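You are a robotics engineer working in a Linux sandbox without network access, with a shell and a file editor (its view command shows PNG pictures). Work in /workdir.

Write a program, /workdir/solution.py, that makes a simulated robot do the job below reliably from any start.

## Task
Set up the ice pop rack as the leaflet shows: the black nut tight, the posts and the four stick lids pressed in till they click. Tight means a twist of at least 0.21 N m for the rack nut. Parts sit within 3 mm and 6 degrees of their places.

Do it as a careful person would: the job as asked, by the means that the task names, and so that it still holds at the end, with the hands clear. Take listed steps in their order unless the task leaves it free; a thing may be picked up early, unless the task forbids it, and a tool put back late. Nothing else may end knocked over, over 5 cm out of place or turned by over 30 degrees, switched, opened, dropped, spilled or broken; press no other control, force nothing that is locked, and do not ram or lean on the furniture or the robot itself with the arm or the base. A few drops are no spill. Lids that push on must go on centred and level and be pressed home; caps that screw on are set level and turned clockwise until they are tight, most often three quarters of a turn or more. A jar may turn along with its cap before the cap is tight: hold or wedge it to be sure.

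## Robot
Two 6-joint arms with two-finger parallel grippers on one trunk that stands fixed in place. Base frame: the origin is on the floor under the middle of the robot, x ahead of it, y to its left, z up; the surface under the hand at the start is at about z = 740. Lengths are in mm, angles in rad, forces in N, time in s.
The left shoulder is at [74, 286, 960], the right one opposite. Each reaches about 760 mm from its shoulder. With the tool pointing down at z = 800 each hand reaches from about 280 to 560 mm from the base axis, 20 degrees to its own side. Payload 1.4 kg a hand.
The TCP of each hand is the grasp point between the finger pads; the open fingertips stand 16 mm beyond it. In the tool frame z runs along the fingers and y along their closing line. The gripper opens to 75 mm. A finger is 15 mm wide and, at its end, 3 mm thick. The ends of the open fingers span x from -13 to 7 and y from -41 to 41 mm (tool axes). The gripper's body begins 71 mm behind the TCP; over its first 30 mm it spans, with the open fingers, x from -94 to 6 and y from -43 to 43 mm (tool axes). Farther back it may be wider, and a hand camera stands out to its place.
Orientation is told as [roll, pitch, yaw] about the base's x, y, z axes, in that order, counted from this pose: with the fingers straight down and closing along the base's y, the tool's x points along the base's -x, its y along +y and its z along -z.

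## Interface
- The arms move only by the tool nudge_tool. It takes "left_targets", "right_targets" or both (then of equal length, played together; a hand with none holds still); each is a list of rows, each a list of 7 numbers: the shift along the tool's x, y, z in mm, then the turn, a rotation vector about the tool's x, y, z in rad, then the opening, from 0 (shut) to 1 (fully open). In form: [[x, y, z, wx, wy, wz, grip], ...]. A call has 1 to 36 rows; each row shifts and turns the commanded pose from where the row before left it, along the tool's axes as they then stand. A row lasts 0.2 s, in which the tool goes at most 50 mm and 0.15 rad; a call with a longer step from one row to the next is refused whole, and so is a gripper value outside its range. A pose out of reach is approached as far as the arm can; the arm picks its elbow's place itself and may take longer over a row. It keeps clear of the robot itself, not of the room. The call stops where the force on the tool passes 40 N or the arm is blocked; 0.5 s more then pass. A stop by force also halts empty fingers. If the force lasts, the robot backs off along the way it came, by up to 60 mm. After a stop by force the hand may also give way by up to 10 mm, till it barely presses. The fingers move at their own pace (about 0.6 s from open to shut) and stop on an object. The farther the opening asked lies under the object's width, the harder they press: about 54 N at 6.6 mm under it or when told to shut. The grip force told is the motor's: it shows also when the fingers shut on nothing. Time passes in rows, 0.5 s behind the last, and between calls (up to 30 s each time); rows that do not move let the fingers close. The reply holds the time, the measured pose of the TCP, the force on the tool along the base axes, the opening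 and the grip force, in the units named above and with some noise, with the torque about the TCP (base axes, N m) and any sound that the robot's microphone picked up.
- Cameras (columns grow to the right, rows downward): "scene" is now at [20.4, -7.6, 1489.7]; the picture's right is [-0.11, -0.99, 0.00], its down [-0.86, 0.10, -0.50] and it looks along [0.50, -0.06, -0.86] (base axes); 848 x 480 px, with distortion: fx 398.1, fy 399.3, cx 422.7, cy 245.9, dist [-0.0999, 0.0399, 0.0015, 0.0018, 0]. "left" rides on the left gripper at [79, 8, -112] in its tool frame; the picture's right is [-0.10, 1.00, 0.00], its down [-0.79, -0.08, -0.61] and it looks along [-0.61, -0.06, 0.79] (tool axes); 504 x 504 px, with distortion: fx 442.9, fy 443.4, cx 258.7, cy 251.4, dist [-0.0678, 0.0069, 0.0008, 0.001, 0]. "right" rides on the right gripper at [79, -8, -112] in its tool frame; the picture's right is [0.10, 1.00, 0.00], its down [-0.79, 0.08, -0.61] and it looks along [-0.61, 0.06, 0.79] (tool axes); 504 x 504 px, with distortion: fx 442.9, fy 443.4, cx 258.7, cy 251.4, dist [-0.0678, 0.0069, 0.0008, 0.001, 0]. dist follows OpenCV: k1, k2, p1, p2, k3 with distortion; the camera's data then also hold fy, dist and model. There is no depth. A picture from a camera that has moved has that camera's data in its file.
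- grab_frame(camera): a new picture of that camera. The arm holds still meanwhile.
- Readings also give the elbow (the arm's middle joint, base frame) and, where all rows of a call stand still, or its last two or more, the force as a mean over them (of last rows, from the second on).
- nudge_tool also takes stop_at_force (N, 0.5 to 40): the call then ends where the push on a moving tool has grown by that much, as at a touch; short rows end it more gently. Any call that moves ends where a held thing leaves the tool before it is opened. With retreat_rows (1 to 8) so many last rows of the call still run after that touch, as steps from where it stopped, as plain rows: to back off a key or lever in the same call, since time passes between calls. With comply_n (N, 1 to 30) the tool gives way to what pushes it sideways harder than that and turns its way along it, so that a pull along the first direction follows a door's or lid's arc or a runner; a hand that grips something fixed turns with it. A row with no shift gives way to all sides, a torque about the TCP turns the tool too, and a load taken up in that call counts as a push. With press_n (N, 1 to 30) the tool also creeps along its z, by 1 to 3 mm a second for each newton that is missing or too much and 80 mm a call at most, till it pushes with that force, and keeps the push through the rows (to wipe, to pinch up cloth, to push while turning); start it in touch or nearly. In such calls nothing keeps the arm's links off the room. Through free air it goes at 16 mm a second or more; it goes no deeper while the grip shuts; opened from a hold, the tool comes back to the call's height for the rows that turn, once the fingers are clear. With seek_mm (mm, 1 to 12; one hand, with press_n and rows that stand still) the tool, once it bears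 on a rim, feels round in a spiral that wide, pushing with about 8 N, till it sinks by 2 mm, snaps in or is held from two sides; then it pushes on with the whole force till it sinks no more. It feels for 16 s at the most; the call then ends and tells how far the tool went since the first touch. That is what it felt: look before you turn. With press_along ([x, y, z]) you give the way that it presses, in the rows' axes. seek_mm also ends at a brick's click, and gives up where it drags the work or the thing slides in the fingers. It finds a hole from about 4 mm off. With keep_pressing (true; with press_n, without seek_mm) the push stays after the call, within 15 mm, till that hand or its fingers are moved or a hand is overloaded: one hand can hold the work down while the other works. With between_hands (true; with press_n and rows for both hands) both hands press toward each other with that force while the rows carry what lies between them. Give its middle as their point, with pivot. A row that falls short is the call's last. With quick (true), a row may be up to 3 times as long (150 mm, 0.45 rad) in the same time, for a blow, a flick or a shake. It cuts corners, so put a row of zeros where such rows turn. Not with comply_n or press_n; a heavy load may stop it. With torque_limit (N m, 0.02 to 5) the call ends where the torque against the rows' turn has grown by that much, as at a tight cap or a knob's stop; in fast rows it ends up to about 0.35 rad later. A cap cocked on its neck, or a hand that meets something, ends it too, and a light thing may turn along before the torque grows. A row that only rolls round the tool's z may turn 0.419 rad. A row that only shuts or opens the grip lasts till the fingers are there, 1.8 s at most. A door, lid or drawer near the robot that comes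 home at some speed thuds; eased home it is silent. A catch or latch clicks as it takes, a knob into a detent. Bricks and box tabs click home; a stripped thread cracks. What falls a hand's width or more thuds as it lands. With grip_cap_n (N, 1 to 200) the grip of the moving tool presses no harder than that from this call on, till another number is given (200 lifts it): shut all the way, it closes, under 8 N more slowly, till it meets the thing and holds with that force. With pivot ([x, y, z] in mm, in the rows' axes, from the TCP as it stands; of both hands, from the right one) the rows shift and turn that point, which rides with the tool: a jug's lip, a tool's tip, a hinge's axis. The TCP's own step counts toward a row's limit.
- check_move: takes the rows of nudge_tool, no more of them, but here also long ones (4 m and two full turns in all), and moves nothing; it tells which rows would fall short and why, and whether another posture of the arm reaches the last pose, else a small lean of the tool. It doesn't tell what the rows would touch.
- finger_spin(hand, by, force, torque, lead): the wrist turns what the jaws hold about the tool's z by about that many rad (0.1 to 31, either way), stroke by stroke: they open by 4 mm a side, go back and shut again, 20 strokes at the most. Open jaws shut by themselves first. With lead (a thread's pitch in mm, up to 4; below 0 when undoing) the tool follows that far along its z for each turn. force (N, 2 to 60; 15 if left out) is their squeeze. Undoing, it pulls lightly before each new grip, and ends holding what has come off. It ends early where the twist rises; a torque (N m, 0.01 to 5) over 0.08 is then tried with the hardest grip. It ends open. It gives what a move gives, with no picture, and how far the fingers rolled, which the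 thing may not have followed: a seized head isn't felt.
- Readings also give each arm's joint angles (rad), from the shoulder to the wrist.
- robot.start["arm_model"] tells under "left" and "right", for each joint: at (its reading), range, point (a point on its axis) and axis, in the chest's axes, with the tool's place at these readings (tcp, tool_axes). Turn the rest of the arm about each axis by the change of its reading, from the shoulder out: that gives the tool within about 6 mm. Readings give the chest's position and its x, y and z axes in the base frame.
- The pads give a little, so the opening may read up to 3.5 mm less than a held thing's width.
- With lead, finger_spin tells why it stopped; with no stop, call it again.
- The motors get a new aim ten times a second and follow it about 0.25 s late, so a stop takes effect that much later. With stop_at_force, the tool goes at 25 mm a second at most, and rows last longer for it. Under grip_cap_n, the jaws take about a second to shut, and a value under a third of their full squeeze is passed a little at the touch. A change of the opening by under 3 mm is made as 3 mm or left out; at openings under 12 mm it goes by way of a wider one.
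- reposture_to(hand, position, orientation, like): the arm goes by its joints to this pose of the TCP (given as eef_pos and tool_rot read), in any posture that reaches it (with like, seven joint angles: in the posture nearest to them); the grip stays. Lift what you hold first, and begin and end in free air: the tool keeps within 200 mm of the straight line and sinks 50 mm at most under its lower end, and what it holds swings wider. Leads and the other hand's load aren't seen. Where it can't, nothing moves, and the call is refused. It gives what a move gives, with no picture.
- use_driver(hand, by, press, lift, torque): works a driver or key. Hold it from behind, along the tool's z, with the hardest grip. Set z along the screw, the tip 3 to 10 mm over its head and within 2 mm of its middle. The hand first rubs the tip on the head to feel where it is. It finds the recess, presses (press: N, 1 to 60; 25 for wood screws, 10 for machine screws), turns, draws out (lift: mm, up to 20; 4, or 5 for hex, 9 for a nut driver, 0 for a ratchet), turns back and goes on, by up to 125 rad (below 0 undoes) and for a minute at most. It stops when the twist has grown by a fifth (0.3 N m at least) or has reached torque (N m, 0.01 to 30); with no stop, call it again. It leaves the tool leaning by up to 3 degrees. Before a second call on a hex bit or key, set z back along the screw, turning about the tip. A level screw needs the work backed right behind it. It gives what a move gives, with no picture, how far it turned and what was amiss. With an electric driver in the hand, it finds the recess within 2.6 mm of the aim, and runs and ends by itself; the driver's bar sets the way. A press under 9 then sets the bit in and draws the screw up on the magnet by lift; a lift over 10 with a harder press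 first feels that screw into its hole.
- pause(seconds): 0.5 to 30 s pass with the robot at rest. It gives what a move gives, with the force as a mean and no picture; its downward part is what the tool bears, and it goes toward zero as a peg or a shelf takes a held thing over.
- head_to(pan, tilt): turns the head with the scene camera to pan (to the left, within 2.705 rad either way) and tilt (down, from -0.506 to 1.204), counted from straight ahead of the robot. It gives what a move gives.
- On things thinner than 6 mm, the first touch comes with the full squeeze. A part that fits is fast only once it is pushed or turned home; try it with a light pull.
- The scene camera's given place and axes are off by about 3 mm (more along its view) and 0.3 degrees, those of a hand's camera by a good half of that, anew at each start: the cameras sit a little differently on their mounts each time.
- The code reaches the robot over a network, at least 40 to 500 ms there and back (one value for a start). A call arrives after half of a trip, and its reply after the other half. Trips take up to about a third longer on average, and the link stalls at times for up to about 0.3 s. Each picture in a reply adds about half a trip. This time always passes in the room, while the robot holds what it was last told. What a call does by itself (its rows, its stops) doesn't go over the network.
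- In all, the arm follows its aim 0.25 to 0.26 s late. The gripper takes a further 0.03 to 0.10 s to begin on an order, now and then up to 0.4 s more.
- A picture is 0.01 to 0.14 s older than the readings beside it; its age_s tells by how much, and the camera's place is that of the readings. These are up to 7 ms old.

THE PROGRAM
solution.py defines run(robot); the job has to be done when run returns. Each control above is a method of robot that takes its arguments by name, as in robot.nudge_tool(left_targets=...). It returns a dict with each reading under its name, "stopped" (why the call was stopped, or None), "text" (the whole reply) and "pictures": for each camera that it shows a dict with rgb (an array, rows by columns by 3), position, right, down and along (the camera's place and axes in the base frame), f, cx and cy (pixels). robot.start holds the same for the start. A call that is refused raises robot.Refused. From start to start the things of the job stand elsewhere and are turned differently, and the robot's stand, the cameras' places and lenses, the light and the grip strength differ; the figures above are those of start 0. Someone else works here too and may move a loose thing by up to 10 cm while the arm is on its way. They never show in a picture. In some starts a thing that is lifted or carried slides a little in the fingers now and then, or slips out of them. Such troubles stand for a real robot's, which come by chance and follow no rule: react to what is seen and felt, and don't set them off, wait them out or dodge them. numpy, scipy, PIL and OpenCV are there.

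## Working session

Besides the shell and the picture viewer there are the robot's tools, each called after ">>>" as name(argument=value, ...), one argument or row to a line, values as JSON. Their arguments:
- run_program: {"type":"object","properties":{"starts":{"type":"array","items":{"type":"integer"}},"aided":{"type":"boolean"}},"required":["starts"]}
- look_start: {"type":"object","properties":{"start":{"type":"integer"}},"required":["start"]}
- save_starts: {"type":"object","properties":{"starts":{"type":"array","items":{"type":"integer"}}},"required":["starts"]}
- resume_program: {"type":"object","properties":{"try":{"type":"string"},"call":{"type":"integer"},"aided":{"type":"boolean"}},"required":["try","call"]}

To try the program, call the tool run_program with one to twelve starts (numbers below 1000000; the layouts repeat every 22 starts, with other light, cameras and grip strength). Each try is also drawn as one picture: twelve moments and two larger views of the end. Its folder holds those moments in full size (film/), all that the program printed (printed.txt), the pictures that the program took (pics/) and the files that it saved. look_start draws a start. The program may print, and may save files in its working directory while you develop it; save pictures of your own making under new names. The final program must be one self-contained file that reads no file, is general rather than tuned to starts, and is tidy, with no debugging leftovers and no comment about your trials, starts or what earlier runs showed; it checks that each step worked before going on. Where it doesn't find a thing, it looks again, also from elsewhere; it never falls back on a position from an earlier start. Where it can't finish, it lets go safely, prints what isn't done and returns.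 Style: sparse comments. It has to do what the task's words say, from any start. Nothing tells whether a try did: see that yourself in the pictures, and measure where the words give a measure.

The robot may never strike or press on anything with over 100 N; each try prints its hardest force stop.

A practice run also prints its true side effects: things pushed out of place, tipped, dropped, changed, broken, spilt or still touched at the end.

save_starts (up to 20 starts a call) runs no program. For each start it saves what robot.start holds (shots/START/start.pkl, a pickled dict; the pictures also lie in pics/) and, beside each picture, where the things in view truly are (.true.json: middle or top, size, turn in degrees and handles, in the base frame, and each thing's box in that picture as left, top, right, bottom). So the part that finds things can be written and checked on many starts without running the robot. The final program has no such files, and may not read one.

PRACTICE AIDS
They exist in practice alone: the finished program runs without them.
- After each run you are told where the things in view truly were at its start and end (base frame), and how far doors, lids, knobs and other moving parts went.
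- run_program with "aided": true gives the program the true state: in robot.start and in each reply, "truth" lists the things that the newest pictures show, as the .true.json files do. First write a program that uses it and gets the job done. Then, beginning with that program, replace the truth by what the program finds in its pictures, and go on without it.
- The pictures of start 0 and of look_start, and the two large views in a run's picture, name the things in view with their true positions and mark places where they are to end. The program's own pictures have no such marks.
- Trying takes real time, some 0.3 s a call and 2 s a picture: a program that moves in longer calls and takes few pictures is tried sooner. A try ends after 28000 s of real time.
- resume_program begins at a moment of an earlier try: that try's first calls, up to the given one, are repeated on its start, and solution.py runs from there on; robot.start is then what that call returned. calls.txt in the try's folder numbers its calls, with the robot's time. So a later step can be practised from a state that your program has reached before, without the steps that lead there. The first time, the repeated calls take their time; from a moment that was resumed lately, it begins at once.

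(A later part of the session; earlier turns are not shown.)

```bash
cd /workdir && cat src/f_world.py
```

```text
# ---------------------------------------------------------------- the world

FIT_FLOOR = np.r_[0.3, 0.3, 0.3, rad([0.25, 0.25, 0.15])]
ON_TABLE = np.r_[60, 60, 0.3, rad([0.1, 0.1, 15])]
STANDING = np.r_[12, 12, 4, rad([0.3, 0.3, 15])]
LYING = np.r_[12, 12, 4, rad([7, 7, 12])]
ROUGHLY = np.r_[4, 4, 3, rad([2, 2, 2])]
SHIFTED = np.r_[1, 1, 1, rad([1.2, 1.2, 1.2])]
GRIPPED = np.r_[2, 1, 2, rad([2, 3, 2])]
SLID = np.r_[4, 1.5, 4, rad([2.5, 3.5, 2.5])]
CREPT = np.r_[0.8, 0.4, 0.8, rad([0.6, 1.2, 0.6])]
BUMPED = np.r_[0.7, 0.7, 0, rad([0, 0, 0.3])]
SLIPPED = np.r_[6, 6, 6, rad([7, 7, 7])]
SHOVED = np.r_[45, 45, 0.3, rad([0.1, 0.1, 10])]
GOOD, FAIR, FAINT = 0.62, 0.5, 0.35


class Thing:
    """A thing with its pose: in the base frame, or in the tool's frame while an arm holds it."""

    def __init__(self, kind, pose, slot):
        self.kind, self.shape, self.tint = kind, SHAPES[kind], TINTS.get(kind, "solid")
        self.pose, self.slot, self.holder = pose, slot, None

    def place(self):
        return self.holder.tool() @ self.pose if self.holder else self.pose

    def middle(self):
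        return apply(self.place(), self.shape.middle)

    def scatter(self, spread):
        """The covariance of a nudge with this spread; a held thing turns about the pads."""
        lever = np.eye(6)
        if self.holder:
            lever[:3, 3:] = np.cross(np.eye(3), apply(self.pose, self.shape.middle) - PAD).T
        return (lever * np.square(spread)) @ lever.T

    def grounded(self):
        """The pose, raised if it would sink into the table."""
        return shift(z=max(TABLE - apply(self.pose, self.shape.corners)[:, Z].min(), 0)) @ self.pose


class World:
    """The arms' errors and the things' poses, estimated together by one Kalman filter."""

    def __init__(self, robot):
        self.robot, self.rng = robot, np.random.default_rng(0)
        self.arms = [Arm(robot, name) for name in ("left", "right")]
        self.covariance = np.diag(np.tile(ERROR_SPREAD, 2) ** 2)
        self.things, self.seated, self.lost = [], [], {}
        self.scenery = blind_heights()

    def all(self, kind):
        return [thing for thing in self.things if thing.kind == kind]

    @property
    def rack(self):
        return self.all("base")[0]

    def seat(self, kind, x):
        return self.rack.pose @ shift(x, 0, SEATS[kind].z)

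    def open_seats(self, kind):
        return [x for x in SEATS[kind].xs if (kind, x) not in self.seated]

    def short_of(self, kind):
        return len(self.all(kind)) < (len(self.open_seats(kind)) if kind in SEATS else 1)

    def holders(self, kind):
        """Where a part can stand off the rack: the host, the pose on it, and how deep it sits."""
        if kind == "plate":
            return [(rest, shift(z=REST), 5) for rest in self.all("plate rest")]
        if kind == "post":
            return [(board, shift(*at, 9.4), 10) for board in self.all("mold board") for at in HOLDERS]
        return [(board, shift(*at, 64.8) @ spin(Z, turn), 51) for board in self.all("lid board")
                for at in TUBES for turn in headings(kind, np.eye(4), 12) if "lid" in kind]

    def standing(self, kind):
        """The hosts and poses of a part that stands in a holder or, when its turn has come, loose in a seat."""
        places = [(host, host.pose @ local) for host, local, _ in self.holders(kind)]
        if kind == next(filter(self.open_seats, SEATS)):
            places += [(self.rack, self.seat(kind, x) @ shift(z=SEATS[kind].drop / 2)) for x in self.open_seats(kind)]
        return places

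    def sits(self, thing, x):
        miss = offset(thing.shape, self.seat(thing.kind, x), thing.pose)
        return norm(miss[:3]) < 3 and lean(thing.pose) < rad(5)

    def join(self, thing, x):
        """Makes a seated part a piece of the rack."""
        self.seated.append((thing.kind, x))
        self.forget(thing)
        self.rack.shape = rack_shape(self.seated)

    def add(self, kind, pose, spread, parent=None):
        taken = {thing.slot[0] for thing in self.things}
        first = min(set(range(2 * len(ERROR_MEAN), len(self.covariance) + 1, 6)) - taken)
        thing = Thing(kind, pose, first + np.arange(6))
        self.covariance = np.pad(self.covariance, (0, max(first + 6 - len(self.covariance), 0)))
        self.things.append(thing)
        self.reset(thing, pose, spread, parent)
        return thing

    def forget(self, thing):
        self.things.remove(thing)
        if thing.holder:
            thing.holder.held = None

    def lose(self, thing):
        self.lost[thing.kind] = thing.middle()
        self.forget(thing)

    def attach(self, arm, thing, grasp):
        """Puts a part into the hand; the jaws have centred it and turned it into line."""
        thing.holder, arm.held, arm.grasp, arm.held_width = arm, thing, grasp, arm.width
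        arm.taken = arm.squared(inv(arm.tool()) @ thing.grounded())
        self.reset(thing, arm.taken, GRIPPED)

    def detach(self, arm, pose, host):
        thing = arm.held
        thing.holder, arm.held, thing.shape = None, None, SHAPES[thing.kind]
        self.reset(thing, pose, ROUGHLY if host is self.rack else SLIPPED * 0.7, host)

    def reset(self, thing, pose, spread, parent=None):
        """Starts the estimate of a thing afresh, tied to a parent if it has one."""
        thing.pose = pose
        link = np.eye(len(self.covariance))
        link[thing.slot] = 0
        if parent:
            link[thing.slot, parent.slot] = 1
            link[np.ix_(thing.slot[:3], parent.slot[3:])] = np.cross(np.eye(3), thing.middle() - parent.middle()).T
        self.covariance = link @ self.covariance @ link.T
        self.loosen(thing, spread)

    def loosen(self, thing, spread):
        self.covariance[np.ix_(thing.slot, thing.slot)] += thing.scatter(spread)

    def attend(self, view):
        """Moves the local part of the arm's error to the posture of a view."""
        arm = view.arm
        kept, slot = arm.nearness(view.q), arm.slot[LOCAL]
        arm.error[LOCAL] *= kept
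        arm.anchor = view.q
        self.covariance[slot] *= kept
        self.covariance[:, slot] *= kept
        self.covariance[slot, slot] += (1 - kept**2) * ERROR_SPREAD[LOCAL] ** 2
        view.refresh()

    def link(self, view, thing):
        """How the filter's state nudges a thing against the camera."""
        rows, arm = np.zeros((6, len(self.covariance))), view.arm
        camera = arm.sensitivity(view.q, thing.middle())
        if thing.holder:
            rows[:, arm.slot[LENS]] = -camera[:, LENS]
            rows[:, thing.slot] = np.kron(np.eye(2), arm.tool()[:3, :3])
        else:
            rows[:, arm.slot], rows[:, thing.slot] = -camera, np.eye(6)
        return rows

    def in_front(self, view, shape, pose, but=None):
        """The things that may hide some of a shape from the camera."""
        sight = apply(pose, shape.middle) - view.eye
        near = []
        for other in self.things:
            to_other = other.middle() - view.eye
            apart_by = np.arccos(np.clip(unit(sight) @ unit(to_other), -1, 1))
            if other is not but and apart_by < 1.1 * (shape.radius / norm(sight) + other.shape.radius / norm(to_other)):
                near.append((other.shape, other.place()))
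        return near

    def fit(self, view, thing, spread=0.0, pose=None):
        """Fits a thing near its pose, or near another, within the filter's doubt and a further spread."""
        pose, rows = thing.place() if pose is None else pose, self.link(view, thing)
        own = rows[:, thing.slot]
        doubt = rows @ self.covariance @ rows.T + own @ thing.scatter(spread) @ own.T + np.diag(FIT_FLOOR**2)
        return view.locate(thing.shape, thing.tint, pose, doubt, self.in_front(view, thing.shape, pose, thing), self.rng)

    def update(self, view, thing, fit):
        """Takes a fit into the filter; False if it is too far from what was expected."""
        seen = view.into @ fit.pose
        information = np.linalg.solve(np.eye(6) + fit.information * FIT_FLOOR**2, fit.information)
        total = np.zeros(len(self.covariance))
        for attempt in range(4):
            rows, miss = self.link(view, thing), offset(thing.shape, thing.place(), view.camera @ seen)
            weight = np.linalg.solve(np.eye(6) + information @ rows @ self.covariance @ rows.T, information)
            if attempt == 0 and miss @ weight @ miss > 40:
                return False
            gain = self.covariance @ rows.T @ weight
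            step = gain @ (miss + rows @ total) - total
            total += step
            for arm in self.arms:
                arm.error += step[arm.slot]
            for other in self.things:
                other.pose = nudged(other.shape, other.pose, step[other.slot])
            view.refresh()
            if norm((rows @ step) / FIT_FLOOR) < 8:
                break
        self.covariance -= gain @ rows @ self.covariance
        self.covariance = (self.covariance + self.covariance.T) / 2
        view.used[thing] = fit.score
        return True

    def digest(self, views, things):
        """Uses every clear sighting of the things in the views."""
        for view in views:
            self.attend(view)
            for thing in things:
                if thing not in view.used:
                    fit = self.fit(view, thing)
                    if fit.score > FAIR and fit.share > 0.3:
                        self.update(view, thing, fit)

    def find_flat(self, kind, views):
        """Finds the base, the plate or a board by its footprint."""
        maps = []
        for view in views:
            self.attend(view)
            maps.append(view.ground())
        if kind == "base":
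            leads = [(match, pose, view) for view, ground in zip(views, maps) for match, pose in footprints(kind, ground)]
        else:
            known = self.footprint([thing for thing in self.things if thing.tint == "solid"], 0)
            ground = np.sum(maps, 0) / (np.abs(maps).sum(0) + np.float32(0.1)) * ~known
            leads = [(match, pose, view) for match, pose in footprints(kind, ground) for view in self.facing(views, kind, pose)]
        best = (0.0, None, None, None)
        for _, pose, view in sorted(leads, key=lambda lead: -lead[0])[:5]:
            for turn in (0, np.pi)[:1 + (kind == "mold board")]:
                thing = self.add(kind, pose @ spin(Z, turn), ON_TABLE * [0.15, 0.15, 1, 1, 1, 0.2])
                self.attend(view)
                fit = self.fit(view, thing)
                self.forget(thing)
                if fit.score > (GOOD if kind == "base" else FAIR) and fit.share > 0.45 and fit.score + 0.3 * fit.share > best[0]:
                    best = (fit.score + 0.3 * fit.share, thing.pose, view, view.into @ fit.pose, fit)
        if not best[0]:
            return None
        _, pose, view, seen, fit = best
        thing = self.add(kind, pose, ON_TABLE)
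        self.attend(view)
        self.update(view, thing, fit._replace(pose=view.camera @ seen))
        self.digest(views, [thing])
        return thing

    def footprint(self, things, pixels):
        heights = np.zeros(GRID, np.float32)
        for thing in things:
            heights = stamp(heights, thing.shape, thing.pose)
        return grow(heights[::2, ::2] > 0, pixels)

    def facing(self, views, kind, pose, count=2):
        shares = [view.outline(SHAPES[kind], pose, [], 80)[1] for view in views]
        return [views[k] for k in np.argsort(shares)[::-1][:count]]

    def covered(self, view, kind):
        """Where known things show in the colour of a kind."""
        mask = np.zeros_like(view.clear)
        for thing in self.things:
            if kind in (thing.kind, "post"):
                mask |= view.silhouette(thing.shape, thing.place())
        for x in set(SEATS[kind].xs) - set(self.open_seats(kind)):
            mask |= view.silhouette(SHAPES[kind], self.seat(kind, x))
        return grow(mask, 3)

    def find_parts(self, kind, views, tumbled, floor):
        """Finds parts of a kind as patches of their colour that nothing known accounts for."""
        tint, tried = TINTS[kind], set()
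        while True:
            blobs, known = [], {}
            for view in views:
                self.attend(view)
                known[view] = self.covered(view, kind)
                blobs += [blob for blob in view.blobs(kind, view.tints[tint] & ~known[view])
                          if self.on_table(blob.point) and (view, *blob.centre) not in tried]
            for view, centre, _, _ in sorted(blobs, key=lambda blob: -blob.merit):
                tried.add((view, *centre))
                self.attend(view)
                guesses = view.guesses(kind, centre, view.tints[tint], view.clear & ~known[view], tumbled, floor)
                guesses += [pose for _, pose in self.standing(kind) if lookup(view.silhouette(SHAPES[kind], pose), centre)]
                pose = self.identify(kind, view, guesses, views)
                if pose is not None:
                    thing = self.add(kind, *settled(kind, pose))
                    self.digest([view, *views], [thing])
                    break
            else:
                return

    def identify(self, kind, view, guesses, views):
        """The guess that fits the view well and the other views best, if there is one."""
        def refined(view, pose, spread):
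            others = self.in_front(view, SHAPES[kind], pose)
            return view.refine(SHAPES[kind], TINTS[kind], pose, pose, np.diag(spread**2), others, 7)

        best = (GOOD, None)
        for guess in guesses:
            fit = refined(view, guess, settled(kind, guess)[1])
            if fit.score > FAIR and fit.share > 0.42:
                rest = self.facing([other for other in views if other is not view], kind, fit.pose)
                fits = [fit] + [refined(other, fit.pose, ROUGHLY) for other in rest]
                score = np.average([fit.score for fit in fits], weights=[fit.share**2 for fit in fits])
                best = max(best, (score + 0.03 * (guess[Z, Z] > 0.9), fit.pose), key=lambda item: item[0])
        return best[1]

    def look(self, arm):
        """Takes a picture and brings everything in it up to date."""
        view = View(arm, arm.picture())
        self.attend(view)
        doubtful = []
        for thing in sorted(self.things, key=lambda thing: -thing.shape.radius):
            if thing.holder is arm:
                self.track(view, thing)
            elif thing.kind != "plate rest" and not thing.holder:
                fit = self.fit(view, thing)
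                if fit.share > 0.15 and not (fit.score > FAIR and self.update(view, thing, fit)):
                    doubtful.append((thing, fit))
        for thing, fit in doubtful:
            if fit.share > 0.3 and not self.regain(view, thing, fit) and self.missing(view, thing, fit):
                self.lose(thing)
        return view

    def track(self, view, thing):
        """Follows a held part, which may have slid or turned in the jaws."""
        def merit(other):
            return other.rank * min(other.share / max(fit.share, 0.25) + 0.2, 1)

        arm = thing.holder
        thing.shape = held_shape(thing.kind, round(arm.width * 5) / 5)
        self.loosen(thing, CREPT)
        fit, taken = self.fit(view, thing), self.fit(view, thing, GRIPPED, arm.tool() @ arm.taken)
        starts = arm.tool() @ about(PAD, spin(Y, np.linspace(-0.4, 0.4, 5))) @ arm.squared(thing.pose)
        wide = max((self.fit(view, thing, SLID, pose) for pose in starts), key=merit)
        wide = max(wide, self.fit(view, thing, GRIPPED, wide.pose), key=merit)
        other, margin = max((taken, 0.015), (wide, 0.06), key=lambda item: merit(item[0]) - item[1])
        if merit(other) - margin > merit(fit) and other.score > FAIR and other.share > 0.25:
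            self.reset(thing, inv(arm.tool()) @ other.pose, GRIPPED)
            fit = other
        if fit.share > 0.15 and fit.score > FAIR:
            self.update(view, thing, fit)
        elif fit.share > 0.3 and self.missing(view, thing, fit):
            raise Setback(f"the {thing.kind} has turned in the hand")

    def confirm(self, view, thing):
        """Finds a part afresh if a close view does not bear it out."""
        if thing in self.things and thing.kind in TINTS and thing.kind != "post" and view.used.get(thing, 0) < GOOD:
            self.lose(thing)
        if thing not in self.things and thing.kind in TINTS:
            self.find(thing.kind, [view])

    def regain(self, view, thing, old):
        """Looks for a thing somewhat away from where it was."""
        for spread in (SLIPPED,) if thing.kind in TINTS else (SLIPPED, SHOVED):
            if lean(thing.pose) < 0.02:
                spread = np.minimum(spread, ON_TABLE)
            fit = self.fit(view, thing, spread)
            if fit.score > max(GOOD, old.score - 0.03) and fit.share > 0.3:
                self.loosen(thing, spread)
                return self.update(view, thing, fit)
        return False

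    def missing(self, view, thing, fit):
        """Whether the picture shows that a thing is not where it was."""
        if thing.kind == "post" and fit.share > 0.6 and fit.score < 0.2:
            return True
        pose = thing.place()
        points = apply(pose, thing.shape.balls[:, :3])
        for other, at in self.in_front(view, thing.shape, pose, thing):
            points = points[~other.hides(apply(inv(at), points), apply(inv(at), view.eye))]
        uv = view.pixels(points)
        uv = uv[lookup(grow(view.silhouette(thing.shape, pose), -2) & view.clear, uv)]
        return len(uv) > 8 and lookup(view.tints[thing.tint], uv).mean() < 0.45 and thing.kind != "base"

    def find_posts(self, views):
        """Finds the posts that stand in holders or sockets, grey on grey."""
        for host, pose in self.standing("post"):
            if self.short_of("post") and all(apart(pose, post.pose)[0] > 20 for post in self.all("post")):
                post, scores = self.add("post", pose, SHIFTED * 0.6, host), [0.0]
                for view in self.facing(views, "post", pose, 4):
                    self.attend(view)
                    fit = self.fit(view, post)
                    scores.append(fit.score * (fit.share > 0.5))
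                if max(scores) < (FAIR if host is self.rack else FAINT):
                    self.forget(post)

    def find(self, kind, views):
        if kind == "post":
            self.find_posts(views)
        if kind in TINTS:
            for tumbled, floor in ((False, 3), (True, 5), (True, 95)):
                if self.short_of(kind):
                    self.find_parts(kind, views, tumbled, TABLE + floor)
        elif self.short_of(kind):
            thing = self.find_flat(kind, views)
            if thing and kind == "plate" and not self.all("plate rest"):
                self.add("plate rest", thing.pose @ shift(z=-REST), np.zeros(6), thing)

    def map_scenery(self, views):
        """Takes what stands behind the rack, and was never seen as bare table, as a steep wall."""
        bare = self.footprint(self.things, 3)
        for view in views:
            self.attend(view)
            bare |= view.ground() < 0
        unknown = grow(grow(~bare, -6), 6) & (CELLS[::2, ::2, X] > self.rack.middle()[X] + 120)
        rows = np.arange(len(unknown))[:, None]
        behind_foot = (rows - np.maximum.accumulate(rows * ~unknown)) * 2 * CELL
        heights = np.minimum(TABLE + 30 * unknown + 4 * behind_foot, 1020)
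        self.scenery = np.maximum(robot_heights(), np.float32(np.kron(heights, np.ones((2, 2)))))

    def space(self, without=(), rack=None, least=0.0):
        """The obstacles, if need be with another shape for the rack or a least height all over the table."""
        heights = np.maximum(self.scenery, np.float32(least))
        for thing in self.things:
            if not thing.holder and thing not in without:
                heights = stamp(heights, rack if rack and thing.kind == "base" else thing.shape, thing.pose)
        return Space(heights)

    def in_the_way(self, shape, pose, but, margin=4.0):
        """The loose parts that touch a shape, or lie over it."""
        raised = inv(shift(z=np.arange(0.0, 90, 6)) @ pose)
        return [thing for thing in self.things if thing.kind in SEATS and thing is not but and not thing.holder
                and norm(thing.middle() - apply(pose, shape.middle)) < shape.radius + thing.shape.radius + 90
                and shape.clearance(carry(raised @ thing.pose, thing.shape.balls)).min() < margin]

    def neighbours(self, thing):
        """The loose parts near a part, nearest first."""
        distances = {other: norm(other.middle() - thing.middle()) for other in self.things if other.kind in TINTS}
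        return [other for other in sorted(distances, key=distances.get) if 0 < distances[other] < 130]

    def on_table(self, point):
        rack = self.rack.middle()
        return -230 < point[X] - rack[X] < 330 and abs(point[Y] - rack[Y]) < 700


def settled(kind, pose):
    """A pose and its spread; what nearly stands on end does so exactly."""
    if abs(pose[Z, Z]) < np.cos(rad(14)):
        return pose, LYING
    upright = align(pose[:3, Z], [0, 0, np.sign(pose[Z, Z])])
    return about(apply(pose, SHAPES[kind].middle), upright) @ pose, STANDING
```

```bash
cd /workdir && cat src/e_view.py
```

```text
# ---------------------------------------------------------------- pictures

RAIL_TINT = np.array([1.0, 1.012, 0.988], np.float32)
RAIL_ROW = 374
# Range of hue, and least saturation in shade and in glare.
HUES = {"table": (196, 230, 0.14, 0.08), "teal": (160, 196, 0.33, 0.25), "pink": (305, 360, 0.15, 0.1),
        "orange": (8, 42, 0.35, 0.15), "yellow": (42, 72, 0.35, 0.15)}

# score judges a fit mostly by the contour; rank counts all edges alike and tells fits of one thing apart.
Fit = namedtuple("Fit", "pose information score rank share", defaults=(np.zeros((6, 6)), 0.0, 0.0, 0.0))
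Blob = namedtuple("Blob", "view centre point merit")


def project(lens, points):
    k1, k2, p1, p2 = lens["dist"][:4]
    depth = np.maximum(points[..., Z], 1)
    x, y = np.clip(points[..., X] / depth, -1.5, 1.5), np.clip(points[..., Y] / depth, -1.5, 1.5)
    r = x * x + y * y
    gain = 1 + r * (k1 + k2 * r)
    return np.stack([lens["f"] * (x * gain + 2 * p1 * x * y + p2 * (r + 2 * x * x)) + lens["cx"],
                     lens["fy"] * (y * gain + p1 * (r + 2 * y * y) + 2 * p2 * x * y) + lens["cy"]], -1)


def lookup(image, uv):
    h, w = image.shape[:2]
    return image[np.clip(uv[..., 1] + 0.5, 0, h - 1).astype(int), np.clip(uv[..., 0] + 0.5, 0, w - 1).astype(int)]


def resample(image, uv):
    return cv2.remap(image, np.float32(uv), None, cv2.INTER_LINEAR)


def blur(image, sigma):
    return cv2.GaussianBlur(np.float32(image), (0, 0), sigma)


def grow(mask, pixels):
    kernel = cv2.getStructuringElement(cv2.MORPH_ELLIPSE, (2 * abs(pixels) + 1,) * 2)
    return (cv2.dilate if pixels > 0 else cv2.erode)(np.uint8(mask), kernel, borderValue=0) > 0


def fill(size, hulls):
    mask = np.zeros(size, np.uint8)
    for hull in np.int32(hulls * 8):
        cv2.fillConvexPoly(mask, cv2.convexHull(hull), 1, shift=3)
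    return mask > 0


def clear_pixels(arm, width, border):
    """Where the gripper does not block its own camera."""
    fingers = np.array([[(x, s * (width / 2 + y), z) for z, back, t in FINGER for x in (8, back) for y in (0, t)]
                        for s in BOTH])
    clear = ~fill(arm.lens["rgb"].shape[:2], project(arm.lens, apply(inv(arm.eye()), fingers)))
    clear[RAIL_ROW:] = False
    return grow(clear, -border)


def nudged(shape, pose, v):
    """The pose shifted and turned by v about the shape's middle, along the axes that it is given in."""
    return about(apply(pose, shape.middle), twist(v)) @ pose


def offset(shape, a, b):
    """The nudge that leads from a to b."""
    return np.r_[apply(b, shape.middle) - apply(a, shape.middle), untwist(b @ inv(a))[3:]]


class View:
    """A picture of a hand camera: its colours, its edges, and the fitting of shapes to them."""

    def __init__(self, arm, picture):
        self.arm, self.q = arm, arm.q
        self.used = {}
        self.clear = clear_pixels(arm, arm.width, 6)
        rgb = np.float32(picture["rgb"]) / 255
        rail = rgb[RAIL_ROW + 66:, 150:400].mean((0, 1))
        rgb = blur(np.minimum(rgb * RAIL_TINT * rail.mean() / rail, 1), 0.7)
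        hue, saturation, value = cv2.split(cv2.cvtColor(rgb, cv2.COLOR_RGB2HSV))
        hue += (hue < 90) * np.interp(value, (0.55, 0.75), (11, 0))  # shade makes yellow look orange
        self.tints = {name: (hue > low) & (hue <= high) & (saturation > np.interp(value, (0.6, 0.9), least))
                      for name, (low, high, *least) in HUES.items()}
        self.tints["grey"] = ~np.any(list(self.tints.values()), 0)
        self.tints["solid"] = ~self.tints["table"]
        lit = self.tints["table"] & self.clear
        sums = [cv2.blur(np.float32(lit * a), (81, 81)) for a in (value, 1)]
        shade = value * (sums[1] + 0.03) / (sums[0] + 0.03 * np.median(value[self.clear]))
        self.tints["black"] = saturation < np.interp(shade, (0.45, 0.6, 0.85, 0.87), (0.45, 0.25, 0.15, 0))
        lab = cv2.cvtColor(rgb, cv2.COLOR_RGB2Lab)
        gx, gy = (cv2.Scharr(lab, -1, dx, 1 - dx, scale=1 / 32) for dx in (1, 0))
        doubled = np.dstack([(gx * gx - gy * gy).sum(-1), 2 * (gx * gy).sum(-1)])
        self.edges = doubled / np.sqrt(norm(doubled, axis=-1, keepdims=True) + 1e-6)
        self.refresh()

    def refresh(self):
        self.camera = self.arm.tool(self.q) @ self.arm.eye()
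        self.eye, self.into = self.camera[:3, 3], inv(self.camera)

    def pixels(self, points):
        return project(self.arm.lens, apply(self.into, points))

    def ray(self, uv):
        lens = self.arm.lens
        matrix = np.array([[lens["f"], 0, lens["cx"]], [0, lens["fy"], lens["cy"]], [0, 0, 1]])
        flat = cv2.undistortPoints(np.float64([[uv]]), matrix, np.float64(lens["dist"]))
        return self.camera[:3, :3] @ np.r_[flat.ravel(), 1]

    def silhouette(self, shape, pose):
        return fill(self.clear.shape, self.pixels(apply(pose, shape.hulls)))

    def outline(self, shape, pose, others, count):
        """The visible part of the outline in the shape's frame, and its share of the whole."""
        eye = apply(inv(pose), self.eye)
        step = 14 * min(shape.radius / norm(eye - shape.middle), 0.35) / count
        outline = shape.outline(eye, max(2.5 / self.arm.lens["f"], step))
        own = ~shape.hides(outline.points, eye)
        points = apply(pose, outline.points)
        seen = own & lookup(self.clear, self.pixels(points))
        for other, at in others:
            seen[seen] = ~other.hides(apply(inv(at), points[seen]), apply(inv(at), self.eye))
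        return Outline(*[a[seen] for a in outline]), outline.weights[seen].sum() / (outline.weights[own].sum() + 1e-6)

    def trace(self, shape, pose, outline):
        """Pixels of the outline, its outward normals, and how a nudge moves it along them."""
        points = apply(pose, outline.points)
        uv = self.pixels(points)
        slopes = (self.pixels(points[:, None] + 0.01 * np.eye(3)) - uv[:, None]) / 0.01
        normals = unit(np.einsum("nk,nkj->nj", outline.tangents @ pose[:3, :3].T, slopes))[:, ::-1] * [1, -1]
        normals *= np.sign(((uv - self.pixels(apply(pose, outline.middles))) * normals).sum(-1, keepdims=True))
        rates = np.einsum("nkj,nj->nk", slopes, normals)
        return uv, normals, np.c_[rates, np.cross(points - apply(pose, shape.middle), rates)]

    def nearest_edges(self, uv, normals, tint, reach):
        """How far along each normal the likeliest edge lies, and how good it is."""
        steps = np.arange(-int(reach) - 2, int(reach) + 3, 0.7)
        lines = uv[:, None] + steps[:, None] * normals[:, None]
        doubled = np.c_[normals[:, 0] ** 2 - normals[:, 1] ** 2, 2 * normals.prod(1)]
        strength = np.maximum(np.einsum("nsk,nk->ns", resample(self.edges, lines), doubled), 0)
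        before, peak, after = strength[:, :-2], strength[:, 1:-1], strength[:, 2:]
        quality = (peak >= before) * (peak > after) * peak**2 / (peak**2 + 2) * lookup(self.clear, lines[:, 1:-1])
        quality *= 0.3 + 0.7 * lookup(self.tints[tint], lines[:, 1:-1] - 1.7 * normals[:, None])
        best = np.arange(len(uv)), (quality * peak**0.3 * np.exp(-(steps[1:-1] / reach) ** 2)).argmax(1)
        fine = 0.35 * (after - before)[best] / np.maximum((2 * peak - before - after)[best], 1e-6)
        return steps[1:-1][best[1]] + np.clip(fine, -0.4, 0.4), quality[best]

    def refine(self, shape, tint, pose, expected, covariance, others, reach):
        """Fits the shape's outline to the edges, starting at pose. A seventh unknown swells the outline."""
        roughness = shape.roughness * self.arm.lens["f"] / norm(apply(pose, shape.middle) - self.eye)
        prior = np.linalg.inv(block_diag(covariance, 0.1 + 0.15 * roughness**2))
        reaches = np.r_[np.geomspace(max(reach, 2.5), 2.5, 2 + int(reach**0.7)), 2]
        for k, reach in enumerate(reaches):
            if k % 3 == 0 or k == len(reaches) - 1:
                outline, share = self.outline(shape, pose, others, 260)
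            if len(outline.points) < 12:
                return Fit(pose)
            uv, normals, rates = self.trace(shape, pose, outline)
            errors, quality = self.nearest_edges(uv, normals, tint, reach)
            rates, lag = np.c_[rates, np.ones(len(uv))], np.r_[offset(shape, expected, pose), 0]
            scale, step = np.hypot(0.25 * reach, roughness), np.zeros(7)
            for _ in range(4):
                weights = outline.weights * quality / (1 + ((errors - rates @ step) / scale) ** 2)
                weights *= min(1, 60 / len(weights)) / scale**2
                information = rates.T @ (weights[:, None] * rates)
                step = np.linalg.solve(information + prior, rates.T @ (weights * errors) - prior @ lag)
            pose = nudged(shape, pose, step[:6])
        information = (information - np.outer(information[6], information[6]) / (information + prior)[6, 6])[:6, :6]
        hits = quality * np.exp(-((errors - rates @ step) / (2.2 * scale)) ** 2)
        inner = lookup(self.silhouette(shape, pose), uv + 2.5 * normals) & ~outline.holes
        score = np.average(hits, weights=np.where(inner, 0.3 * outline.weights, 1))
        return Fit(pose, information, score, hits.mean(), share)

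    def candidates(self, shape, tint, expected, covariance, outline, spread, rng):
        """A few poses, drawn from a wide prior and bred over ever sharper edges, that suit the picture."""
        uv, normals, rates = self.trace(shape, expected, outline)
        doubled = np.c_[normals[:, 0] ** 2 - normals[:, 1] ** 2, 2 * normals.prod(1)] * outline.weights[:, None]
        field = self.edges / (norm(self.edges, axis=-1, keepdims=True) + 3) * self.clear[..., None]
        root, inside = np.linalg.cholesky(covariance), self.tints[tint] & self.clear
        draws, width = np.zeros((1, 6)), 1.2
        for sigma in np.geomspace(max(spread / 5, 2), 1.5, 3):
            draws = np.vstack([draws, draws[rng.integers(len(draws), size=700)] + width * rng.normal(size=(700, 6))])
            at = self.pixels(apply(nudged(shape, expected, draws @ root.T), outline.points))
            match = (lookup(blur(field, sigma) * (1 + sigma), at) * doubled).sum(-1)
            match = np.minimum(match, 1) * (0.4 + lookup(blur(inside, sigma), at - 1.5 * sigma * normals))
            draws = draws[np.argsort(0.002 * (draws**2).sum(1) - match.mean(1))[:24]]
            width = min(1.3 * sigma / spread, 0.5)
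        picks = []
        for v in draws @ root.T:
            if all(np.abs(rates @ (v - other)).mean() > 2.5 for other in picks):
                picks.append(v)
        return nudged(shape, expected, np.array(picks[:3]))

    def locate(self, shape, tint, expected, covariance, others, rng):
        """The best fit near the expected pose."""
        outline, share = self.outline(shape, expected, others, 110)
        if len(outline.points) < 8:
            return Fit(expected)
        rates = self.trace(shape, expected, outline)[2]
        spread = np.sqrt(np.einsum("ni,ij,nj->n", rates, covariance, rates).mean())
        fits = [self.refine(shape, tint, expected, expected, covariance, others, min(2 + 2 * spread, 12))]
        if spread > 2 and fits[0].score < 0.8:
            fits += [self.refine(shape, tint, pose, expected, covariance, others, 4)
                     for pose in self.candidates(shape, tint, expected, covariance, outline, spread, rng)]
        return max(fits, key=lambda fit: fit.rank * min(1, fit.share / share + 0.2))

    def ground(self):
        """The table seen from above: 1 where something covers it, -1 where it is bare, else 0."""
        cells = CELLS[::2, ::2]
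        points = np.dstack([cells, np.full(cells.shape[:2], TABLE + BOARD)])
        uv, rays = self.pixels(points), points - self.eye
        cover = 1.0 * lookup(self.tints["grey"], uv) - lookup(self.tints["table"], uv)
        return np.float32(cover * lookup(self.clear, uv) * (rays[..., Z] < -0.45 * norm(rays, axis=-1)))

    def blobs(self, kind, mask):
        """Patches of mask of about the size of a part."""
        mask = np.uint8(grow(grow(mask & self.clear, -1), 1))
        _, labels, stats, centres = cv2.connectedComponentsWithStats(mask)
        girth, blocked = np.ptp(SHAPES[kind].corners, axis=0), ~grow(self.clear, -3)
        for k in np.nonzero(stats[1:, cv2.CC_STAT_AREA] > 70)[0] + 1:
            ray = self.ray(centres[k])
            depth = (TABLE + 25 - self.eye[Z]) / min(ray[Z], -1e-3)
            area = stats[k, cv2.CC_STAT_AREA] * (depth / self.arm.lens["f"]) ** 2
            if ray[Z] < -0.5 * norm(ray) and 0.35 * girth[X] * girth[Y] < area < 2.8 * girth[Y] * girth[Z]:
                cut = (blocked & (labels == k)).sum() / np.sqrt(stats[k, cv2.CC_STAT_AREA])
                yield Blob(self, centres[k], self.eye + ray * depth, 200 / depth - cut)

    def guesses(self, kind, centre, mask, seen, tumbled, floor):
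        """The poses of a part on a floor whose silhouettes cover the mask best, near a pixel."""
        shape, ray, poses = SHAPES[kind], self.ray(centre), attitudes(kind, tumbled).copy()
        middles = apply(poses, shape.middle)
        depths = np.maximum((floor + middles[:, Z:] - self.eye[Z]) / ray[Z], 80)
        poses[:, :3, 3] += self.eye + depths * ray - middles
        hulls = self.pixels(apply(poses, shape.corners)).reshape(len(poses), -1, 2 * RING, 2) - centre
        zoom = 40 / np.abs(hulls).max()
        warp = np.c_[zoom * np.eye(2), 76 - zoom * centre]
        evidence = cv2.warpAffine(np.float32((2.0 * grow(mask, 1) - 1) * seen), warp, (153, 153))
        matches = []
        for pose, hull, depth in zip(poses, hulls, depths):
            inside = fill((89, 89), zoom * hull + 44)
            template = np.float32(1.4 * inside - 0.4 * grow(inside, 4))
            _, match, _, at = cv2.minMaxLoc(cv2.matchTemplate(evidence, template, cv2.TM_CCORR))
            matches.append(match / np.abs(template).sum())
            pose[:3, 3] += depth * (self.ray(centre + (np.array(at) - 32) / zoom) - ray)
        order = np.argsort(matches)[::-1]
        by_rest = order[np.unique(poses[order, Z, :3].round(2), axis=0, return_index=True)[1]]
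        return [poses[k] for k in order if matches[k] > max(0.35, 0.72 * max(matches)) and k in (*order[:3], *by_rest)]


def footprints(kind, ground):
    """Where the outline of a flat thing matches the ground map best: (match, pose), best first."""
    a, b = SHAPES[kind].blocks[0].section[:2]
    cells = np.mgrid[-44:45, -44:45].transpose(1, 2, 0) * 2 * CELL
    turns = np.arange(0, np.pi, rad(4)) - np.pi
    matches = []
    for turn in turns:
        beyond = (np.abs(cells @ spin(Z, turn)[:2, :2]) - (a, b)).max(-1)
        inside, around = beyond < 0, (beyond > 0) & (beyond < 22)
        matches.append(cv2.filter2D(ground, -1, np.float32(inside / inside.sum() - around / around.sum()) / 2,
                                    borderType=cv2.BORDER_CONSTANT))
    best, angle = np.max(matches, 0), np.argmax(matches, 0)
    peaks = np.argwhere((best == cv2.dilate(best, np.ones((15, 15)))) & (best > 0.3))
    height = TABLE + (REST if kind == "plate" else 0)
    found = [(best[i, j], shift(*CELLS[2 * i, 2 * j], height) @ spin(Z, turns[angle[i, j]])) for i, j in peaks]
    return sorted(found, key=lambda item: -item[0])[:3]
```

```bash
cd /workdir && cat src/h_job.py
```

```text
# ---------------------------------------------------------------- the job

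BOARDS = ("base", "mold board", "lid board", "plate")
WHOLE_TABLE = np.transpose(lattice(np.arange(200.0, 760, 40), np.arange(-660.0, 640, 40), [TABLE + 10]))
TOUCH, HARDEST = 10, 35
NUT_LEAD, NUT_TWIST, NUT_STEP = 1.25, 0.42, 0.035


def vantages(arm, space, rng):
    """Random free postures in which the camera looks down, and the camera's poses."""
    q = rng.uniform([-0.9, -0.5, 0.6, -0.6, 0.5, -1.9], [1.1, 1.1, 2.5, 1.45, 2.64, 1.9], (5000, 6))
    eyes = arm.frames(q)[:, 6] @ arm.eye()
    keep = (eyes[:, Z, :3] @ [0, -0.15, 1] < -0.65) & (eyes[:, Z, 3] > 900)
    keep[keep] = space.gap(arm.balls(q[keep], hand_balls(OPEN)), 25) > 25
    return q[keep], eyes[keep]


def sight(arm, eyes, points, space):
    """How well each camera pose shows each point, from 0 to 1."""
    local = apply(inv(eyes), points)
    seen = lookup(clear_pixels(arm, OPEN, 22), project(arm.lens, local))
    e, p = np.nonzero(seen)
    seen[e, p] = space.in_sight(points[p], eyes[e, :3, 3])
    distance = norm(local, axis=-1)
    steepness = (eyes[:, None, Z, 3] - points[:, Z]) / distance
    return seen * np.minimum(330 / distance, 1) * np.clip(2.5 * steepness - 1, 0, 1)


def pecks(kind):
    """Small offsets at which a part feels for an opening."""
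    k = np.arange(10)
    radius, turn = 1.2 * np.sqrt(k), rad(0.45 if kind == "plate" else 1.5) * ((k + 1) // 2) * (-1) ** k
    return shift(radius * np.cos(2.4 * k), radius * np.sin(2.4 * k)) @ spin(Z, turn * (not is_round(kind)))


class Job:
    def __init__(self, robot):
        self.world = World(robot)
        self.taboo, self.searches = [], {}

    # ------------------------------------------------------------ moving

    def drive(self, arm, q):
        if not arm.held:
            arm.opening = OPEN
        route = self.world.space().route(arm, q, arm.hand(), self.world.rng)
        if route is None:
            raise Setback(f"the {arm.name} arm finds no free way")
        if not arm.travel(route):
            raise Setback(f"the {arm.name} arm was stopped: {arm.stopped}")

    def park(self, but=None):
        for arm in self.world.arms:
            if arm is not but and norm(arm.q - PARKED) > 0.3:
                self.drive(arm, PARKED)

    def go(self, arm, q):
        self.park(arm)
        self.drive(arm, q)

    def withdraw(self, arm):
        """Backs the hand out along its fingers, or lifts what it holds."""
        tool = arm.tool()
        goals = (shift(z=np.arange(90.0, 0, -10)) @ tool if arm.held else tool @ shift(z=np.arange(-APPROACH, 0, 10)))
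        for goal in goals[slack(arm.rough_joints(goals)) > 0.04][:1]:
            arm.slide(goal, 15)

    # ------------------------------------------------------------ finding

    def scan(self, points, count):
        """Takes the pictures that show the points best."""
        world = self.world
        points = points[np.hypot(points[:, X] - 60, np.abs(points[:, Y]) - 300) < 690]
        free = world.space(least=TABLE + 115)
        scene = world.space() if world.things else Space(robot_heights())
        pools = [vantages(arm, free, world.rng) for arm in world.arms]
        shown = [sight(arm, eyes, points, scene) for arm, (_, eyes) in zip(world.arms, pools)]
        middle = (np.abs(points[:, X] - 440) < 130) & (np.abs(points[:, Y] + 50) < 230)
        need, chosen, views = np.ones(len(points)), ([], []), []
        for k in range(count):
            gains = [s @ need for s in shown]
            if k < 2 and not world.things:
                gains = [s @ (need * middle) * (k == a) for a, s in enumerate(shown)]
            a = np.argmax([gain.max() for gain in gains])
            chosen[a].append(pools[a][0][gains[a].argmax()])
            need *= 1 - np.minimum(1.2 * shown[a][gains[a].argmax()], 0.85)
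        for arm, postures in zip(world.arms, chosen):
            while postures:
                self.go(arm, postures.pop(0))
                views.append(world.look(arm))
                postures.sort(key=lambda q: norm(q - arm.q))
        return views

    def survey(self):
        """Looks all over the table and finds the loose parts afresh."""
        world, views = self.world, []
        for count in (12, 8, 8):
            views += self.scan(WHOLE_TABLE, count)
            world.find("base", views)
            if world.things:
                break
        else:
            raise Setback("the base was not found")
        for kind in BOARDS[1:]:
            world.find(kind, views)
        world.digest(views, [thing for thing in world.things if thing.kind in BOARDS])
        world.things = [thing for thing in world.things if thing.kind not in TINTS]
        for kind in TINTS:
            world.find(kind, views)
        world.map_scenery(views)

    def search(self, kind, rounds):
        """Looks for missing things of a kind, first near where one was lost and then all over the table."""
        world = self.world
        while world.short_of(kind) and self.searches.get(kind, 0) < rounds:
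            done = self.searches[kind] = self.searches.get(kind, 0) + 1
            points, count = WHOLE_TABLE, 10
            if kind in world.lost and done < 3:
                points, count = points[norm((points - world.lost[kind])[:, :2], axis=1) < 140 * done], 2 * done
            world.find(kind, self.scan(points, count))
        if not world.short_of(kind):
            self.searches[kind] = 0

    # ------------------------------------------------------------ handling

    def inspect(self, arm):
        """Looks at the part in the hand and at what lies around."""
        if not arm.holding():
            raise Setback(f"the {arm.held.kind} has slipped")
        self.world.look(arm)

    def pick(self, plan):
        world, arm, thing, planned = self.world, plan.arm, plan.thing, plan.tool()
        self.taboo.append((arm, planned))
        self.go(arm, arm.joints(planned @ shift(z=-APPROACH)))
        world.confirm(world.look(arm), thing)
        distance, angle = apart(planned, plan.tool())
        if thing not in world.things or distance > 8 or angle > rad(10):
            self.taboo.pop()
            raise Setback(f"the {thing.kind} lies otherwise than expected")
        tool, space, width = plan.tool(), world.space([thing]), plan.width + 12 * (plan.skew > 0)
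        gaps = [space.gap(arm.balls(arm.rough_joints(tool), hand_balls(width + play)), 0) for play in (7, 18)]
        if gaps[0] < -2:
            raise Setback(f"something stands too close to the {thing.kind}")
        opening = max(width + (14 if gaps[1] > min(gaps[0] - 1, 2) else 7), 12)
        arm.grip(opening)
        arm.reach(tool @ shift(z=-APPROACH), 10, 3.5)
        arm.reach(tool @ shift(z=-20), 10, 1.8)
        arm.slide(tool, 5, stop_at_force=TOUCH)
        if apart(arm.tool(), tool)[0] > 4:
            raise Setback(f"the fingers do not get round the {thing.kind}")
        arm.grip(0)
        if arm.shut() or not -5 < arm.width - plan.width < 3:
            arm.grip(opening)
            world.lose(thing)
            raise Setback(f"the fingers missed the {thing.kind}")
        self.taboo.pop()
        lift = HOVER if plan.berths[0].holds(thing) else plan.lift()
        world.attach(arm, thing, plan.grasp)
        arm.slide(shift(z=lift) @ arm.tool(), 12)
        self.inspect(arm)

    def put(self, plan):
        """Takes the held part to its next berth; True if that has seated it."""
        arm, thing = plan.arm, plan.thing
        berth, final = plan.berth_for()
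        self.taboo.append((arm, berth.pose @ inv(thing.pose)))
        if not berth.holds(thing):
            if plan.berths[0].holds(thing):
                self.withdraw(arm)
            self.go(arm, arm.joints(shift(z=berth.hover) @ berth.pose @ inv(thing.pose)))
        arm.heard = ""
        self.lower(arm, berth)
        if final and thing.kind in CLICKING:
            self.press(arm)
        self.taboo.pop()
        arm.relax()
        arm.grip(max(plan.width + 8, 12))
        sunk = SEATS[thing.kind].drop * (berth.host is self.world.rack) * (thing.kind != "nut")
        self.world.detach(arm, shift(z=-sunk) @ berth.pose, berth.host)
        self.withdraw(arm)
        return final or berth.host is self.world.rack and arm.clicked()

    def lower(self, arm, berth):
        """Feeds the held part into a berth, opening by opening."""
        thing = arm.held
        on_stud = thing.kind == "nut" and berth.host is not None

        def over(height):
            return shift(z=height) @ berth.pose @ peck @ inv(thing.pose)

        def height():
            return thing.middle()[Z] - apply(berth.pose, thing.shape.middle)[Z]

        for gate in berth.gates:
            peck, last = np.eye(4), gate == berth.gates[-1]
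            if height() > gate + HOVER + 15:
                arm.slide(over(gate + HOVER), 5, stop_at_force=TOUCH)
            for _ in range(3 * (height() > gate + 5)):
                self.inspect(arm)
                distance, angle = apart(arm.tool(), over(gate + HOVER))
                if distance < 6 and angle < rad(3):
                    break
                arm.reach(over(gate + HOVER), 12, 2)
            level = gate + 3
            for k, peck in enumerate(pecks(thing.kind)[:None if berth.host else 1]):
                if k in (1, 5):
                    self.inspect(arm)
                arm.near(over(level), 8, 1.2)
                arm.slide(over(max(gate - 7, -2)), 4, stop_at_force=TOUCH)
                if last and gate > 5 and 1 < height() < gate - 2.5:
                    arm.slide(over(-1), 5, stop_at_force=TOUCH)
                if not arm.holding():
                    raise Setback(f"the {thing.kind} has slipped")
                through, level = height() < (berth.stall if last else gate - 2.5), max(gate, height()) + 3
                if arm.clicked() or through and not on_stud:
                    break
                arm.relax()
                if through and arm.caught():
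                    break
            else:
                raise Setback(f"the {thing.kind} does not go in")
            if berth.host:
                self.world.loosen(berth.host, BUMPED)

    def press(self, arm):
        """Pushes straight down, harder and harder, until it clicks."""
        start = arm.tool()
        for _ in range(12):
            if arm.clicked() or arm.force[Z] > HARDEST - 3 or apart(start, arm.tool())[0] > 14:
                break
            more = np.r_[0.5 * arm.force[:2], -min(7, HARDEST - arm.force[Z])]
            aim = solve(arm.side, arm.command) + arm.yielding(arm.q, more)
            if not arm.play(paced(straight(arm.command, chain(arm.side, aim)[6]), 6)):
                break
        arm.relax()
        if not arm.clicked():
            raise Setback(f"the {arm.held.kind} does not click")

    def set_down(self, arm):
        """Lays whatever the hand holds on a free place of the table."""
        thing, space = arm.held, self.world.space()
        turns, pitches = lattice(np.arange(12) * np.pi / 6, rad(np.arange(-80, 41, 10)))
        tools = spin(Z, turns) @ spin(Y, pitches) @ DOWN
        middles, balls = apply(tools @ thing.pose, thing.shape.middle), carry(tools, arm.hand())
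        rises = 2 - (balls[..., Z] - balls[..., 3]).min(-1)
        tools = shift(-middles[:, X], -middles[:, Y], rises) @ tools
        spots = free_spots(self.world, space, thing.shape.radius + 10)
        spots = spots[np.argsort(norm(spots - thing.middle(), axis=1))[:40]]
        tools = (shift(*spots.T)[:, None] @ tools).reshape(-1, 4, 4)
        costs = rate(arm, space, tools, arm.width, 40) + np.tile(middles[:, Z] + rises, len(spots)) / 5
        if np.isfinite(costs.min(initial=np.inf)):
            self.go(arm, arm.joints(shift(z=40) @ tools[costs.argmin()]))
            arm.slide(tools[costs.argmin()], 5, stop_at_force=TOUCH)
        self.let_go(arm)

    def let_go(self, arm):
        self.world.lose(arm.held)
        arm.grip(arm.width + 14)

    def recover(self):
        """Brings the hands back into free air, empty."""
        for arm in self.world.arms:
            if arm.held and arm.shut():
                self.let_go(arm)
            if arm.held:
                self.withdraw(arm)
                self.set_down(arm)
            if self.world.space().gap(arm.balls(arm.q, hand_balls(OPEN)), 3) < 25:
                self.withdraw(arm)

    def hop(self, plan):
        self.pick(plan)
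        try:
            return self.put(plan)
        except Setback:
            if not plan.arm.holding():
                raise
            self.withdraw(plan.arm)
            self.inspect(plan.arm)
            return self.put(plan)

    # ------------------------------------------------------------ the nut

    def longest_stroke(self, nut):
        """The arm that can turn the nut farthest in one go, and its tool's poses over the nut."""
        space, turns, strokes = self.world.space([nut]), -np.arange(0, 4 * np.pi, NUT_STEP), []
        for arm in self.world.arms:
            for pitch in rad([0, -15, -25, -35, -45, -55]):
                poses = pinch(turns, 15, pitch, 7)
                free = rate(arm, space, self.world.rack.pose @ shift(z=96) @ poses, 29, 0, 17) < 0.9
                edges = np.flatnonzero(np.diff(np.r_[0, free, 0]))
                strokes += [(min(NUT_STEP * (b - a), 3) + 1.5 * pitch, arm, poses[a:b]) for a, b in edges.reshape(-1, 2)]
        if not strokes:
            raise Setback("the nut is out of reach")
        return max(strokes, key=lambda stroke: stroke[0])[1:]

    def screw(self, nut):
        """Turns the nut down the stud stroke by stroke in a light grip, and makes it tight."""
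        world, (arm, poses), seat = self.world, self.longest_stroke(nut), SEATS["nut"].z

        def tools(lower=0.0):
            return world.rack.pose @ shift(z=height - lower) @ poses

        def go_back():
            """Lets go and returns to the start of the stroke; tells how far it had come."""
            k = apart(arm.tool(), tools())[1].argmin()
            arm.grip(46)
            arm.follow(tools()[max(k - 2, 0)::-4])
            arm.reach(tools()[0], 12, 2)
            return k * NUT_STEP

        height, tight = nut.pose[Z, 3] - world.rack.pose[Z, 3], False
        self.go(arm, arm.joints(tools()[0] @ shift(z=-APPROACH)))
        world.look(arm)
        arm.grip(46)
        arm.reach(tools()[0], 12, 2)
        for _ in range(int(60 / (NUT_STEP * len(poses))) + 6):
            arm.grip(0, 8)
            if not 24 < arm.width < 33:
                arm.grip(46)
                raise Setback("the fingers missed the nut")
            free = arm.follow(tools(1.5)[3::4], torque_limit=0.15)
            height = max(height - NUT_LEAD * go_back() / (2 * np.pi), seat)
            if height == seat or not free:
                tight = self.tighten(arm, tools(1.5))
                if tight:
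                    break
                go_back()
        arm.grip(46)
        self.withdraw(arm)
        world.reset(nut, world.rack.pose @ shift(z=height), ROUGHLY, world.rack)
        if not tight:
            raise Setback("the nut does not get tight")
        return arm

    def tighten(self, arm, tools):
        """Turns the nut in short steps in a firm grip, and reads the twist after each; True once it is tight."""
        arm.grip(0)
        twists = [0.0]
        for k in range(3, len(tools), 3):
            if not arm.follow(tools[[k - 1, k]]):
                break
            twists.append(arm.torque[Z])
            if min(twists[-2:]) > NUT_TWIST or len(twists) > 6 and np.mean(twists[-4:]) < 0.09:
                break
        return min(twists[-2:]) > NUT_TWIST

    # ------------------------------------------------------------ the leaflet's steps

    def plan(self, thing, x, aside=False):
        rack, kind = self.world.rack, thing.kind
        spare = [seat_berth(rack, kind, at, 2 if at == x else 3) for at in self.world.open_seats(kind) if kind in CLICKING]
        spare = [berth for berth in spare if not self.world.in_the_way(thing.shape, berth.pose, thing)]
        return Plan(self.world, thing, self.taboo).solve(seat_berth(rack, kind, x), spare, aside)

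    def put_aside(self, things):
        """Moves the first of the parts that can be moved to a free place; True if there was one."""
        for thing in things:
            plan = self.plan(thing, SEATS[thing.kind].xs[0], True)
            if np.isfinite(plan.cost):
                self.hop(plan)
                return True
        return False

    def cramped(self):
        """The parts that can be fetched well now, but not once the rack is full."""
        near = [thing for thing in self.world.things if thing.kind in TINTS and thing.kind != "post"
                and norm(thing.middle() - self.world.rack.middle()) < 330]
        return [thing for thing in near if Plan(self.world, thing, [], True).picks.min()
                > max(6, Plan(self.world, thing, []).picks.min() + 3)]

    def make_room(self):
        world = self.world
        for _ in range(6):
            if not self.put_aside(world.in_the_way(SHAPES["base"], world.rack.pose, None) or self.cramped()):
                break

    def choose(self, kind):
        """The next part and seat: a part that is in a seat already, else the best part for the worst seat."""
        things, seats = self.world.all(kind), self.world.open_seats(kind)
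        for x in seats:
            for thing in things:
                if seat_berth(self.world.rack, kind, x).holds(thing):
                    return thing, x
        if len(things) == len(seats) == 1:
            return things[0], seats[0]
        best = {x: min((self.plan(thing, x).cost, k) for k, thing in enumerate(things)) for x in seats}
        x = max(seats, key=best.get)
        return things[best[x][1]], x

    def fetch(self, thing, x):
        """Takes a part to its seat, by as many hops as it needs."""
        world, goal = self.world, seat_berth(self.world.rack, thing.kind, x)
        for _ in range(8):
            if thing not in world.things:
                break
            blockers = world.in_the_way(thing.shape, goal.pose, thing)
            if thing.kind == "plate":
                blockers += world.in_the_way(thing.shape, thing.pose, thing)
            if self.put_aside(blockers):
                continue
            plan = self.plan(thing, x)
            if np.isfinite(plan.cost):
                if self.hop(plan):
                    return plan.arm
            elif not self.put_aside(world.neighbours(thing)):
                break
        raise Setback(f"the {thing.kind} cannot be brought to its place")

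    def install(self, kind):
        world = self.world
        for other in (*BOARDS[1:], *TINTS):
            self.search(other, 5 if other == kind else 2)
        if not world.all(kind):
            raise Setback(f"a {kind} was not found")
        thing, x = self.choose(kind)
        if kind in CLICKING:
            self.fetch(thing, x)
            x = min(world.open_seats(kind), key=lambda at: apart(world.seat(kind, at), thing.pose)[0])
        elif kind == "nut":
            if not seat_berth(world.rack, kind, x).holds(thing):
                self.fetch(thing, x)
            self.check(self.screw(thing), thing, x)
        elif not world.sits(thing, x):
            self.check(self.fetch(thing, x), thing, x)
        world.join(thing, x)

    def check(self, arm, thing, x):
        """Makes sure by sight that a part sits in its seat."""
        world = self.world
        if thing not in world.look(arm).used and thing in world.things:
            self.scan(apply(thing.pose, thing.shape.balls[:, :3]), 2)
        if thing not in world.things or not world.sits(thing, x):
            raise Setback(f"the {thing.kind} does not sit right")

    def persist(self, step, *args):
        """Tries a step again after each setback, and now and then looks at everything afresh."""
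        for attempt in range(1, 13):
            try:
                self.recover()
                if attempt % 4 == 0 and step == self.install:
                    self.survey()
                return step(*args)
            except Setback as setback:
                reason = setback
        raise reason

    def work(self):
        self.persist(self.survey)
        self.persist(self.make_room)
        for kind, seat in SEATS.items():
            for _ in seat.xs:
                self.persist(self.install, kind)


def run(robot):
    job = Job(robot)
    try:
        job.work()
    except Setback as reason:
        undone = [kind for kind in SEATS for _ in job.world.open_seats(kind)]
        print(f"Not done: {', '.join(undone)} ({reason}).")
    try:
        job.persist(job.park)
    except Setback as reason:
        print(f"The arms are not parked ({reason}).")
```

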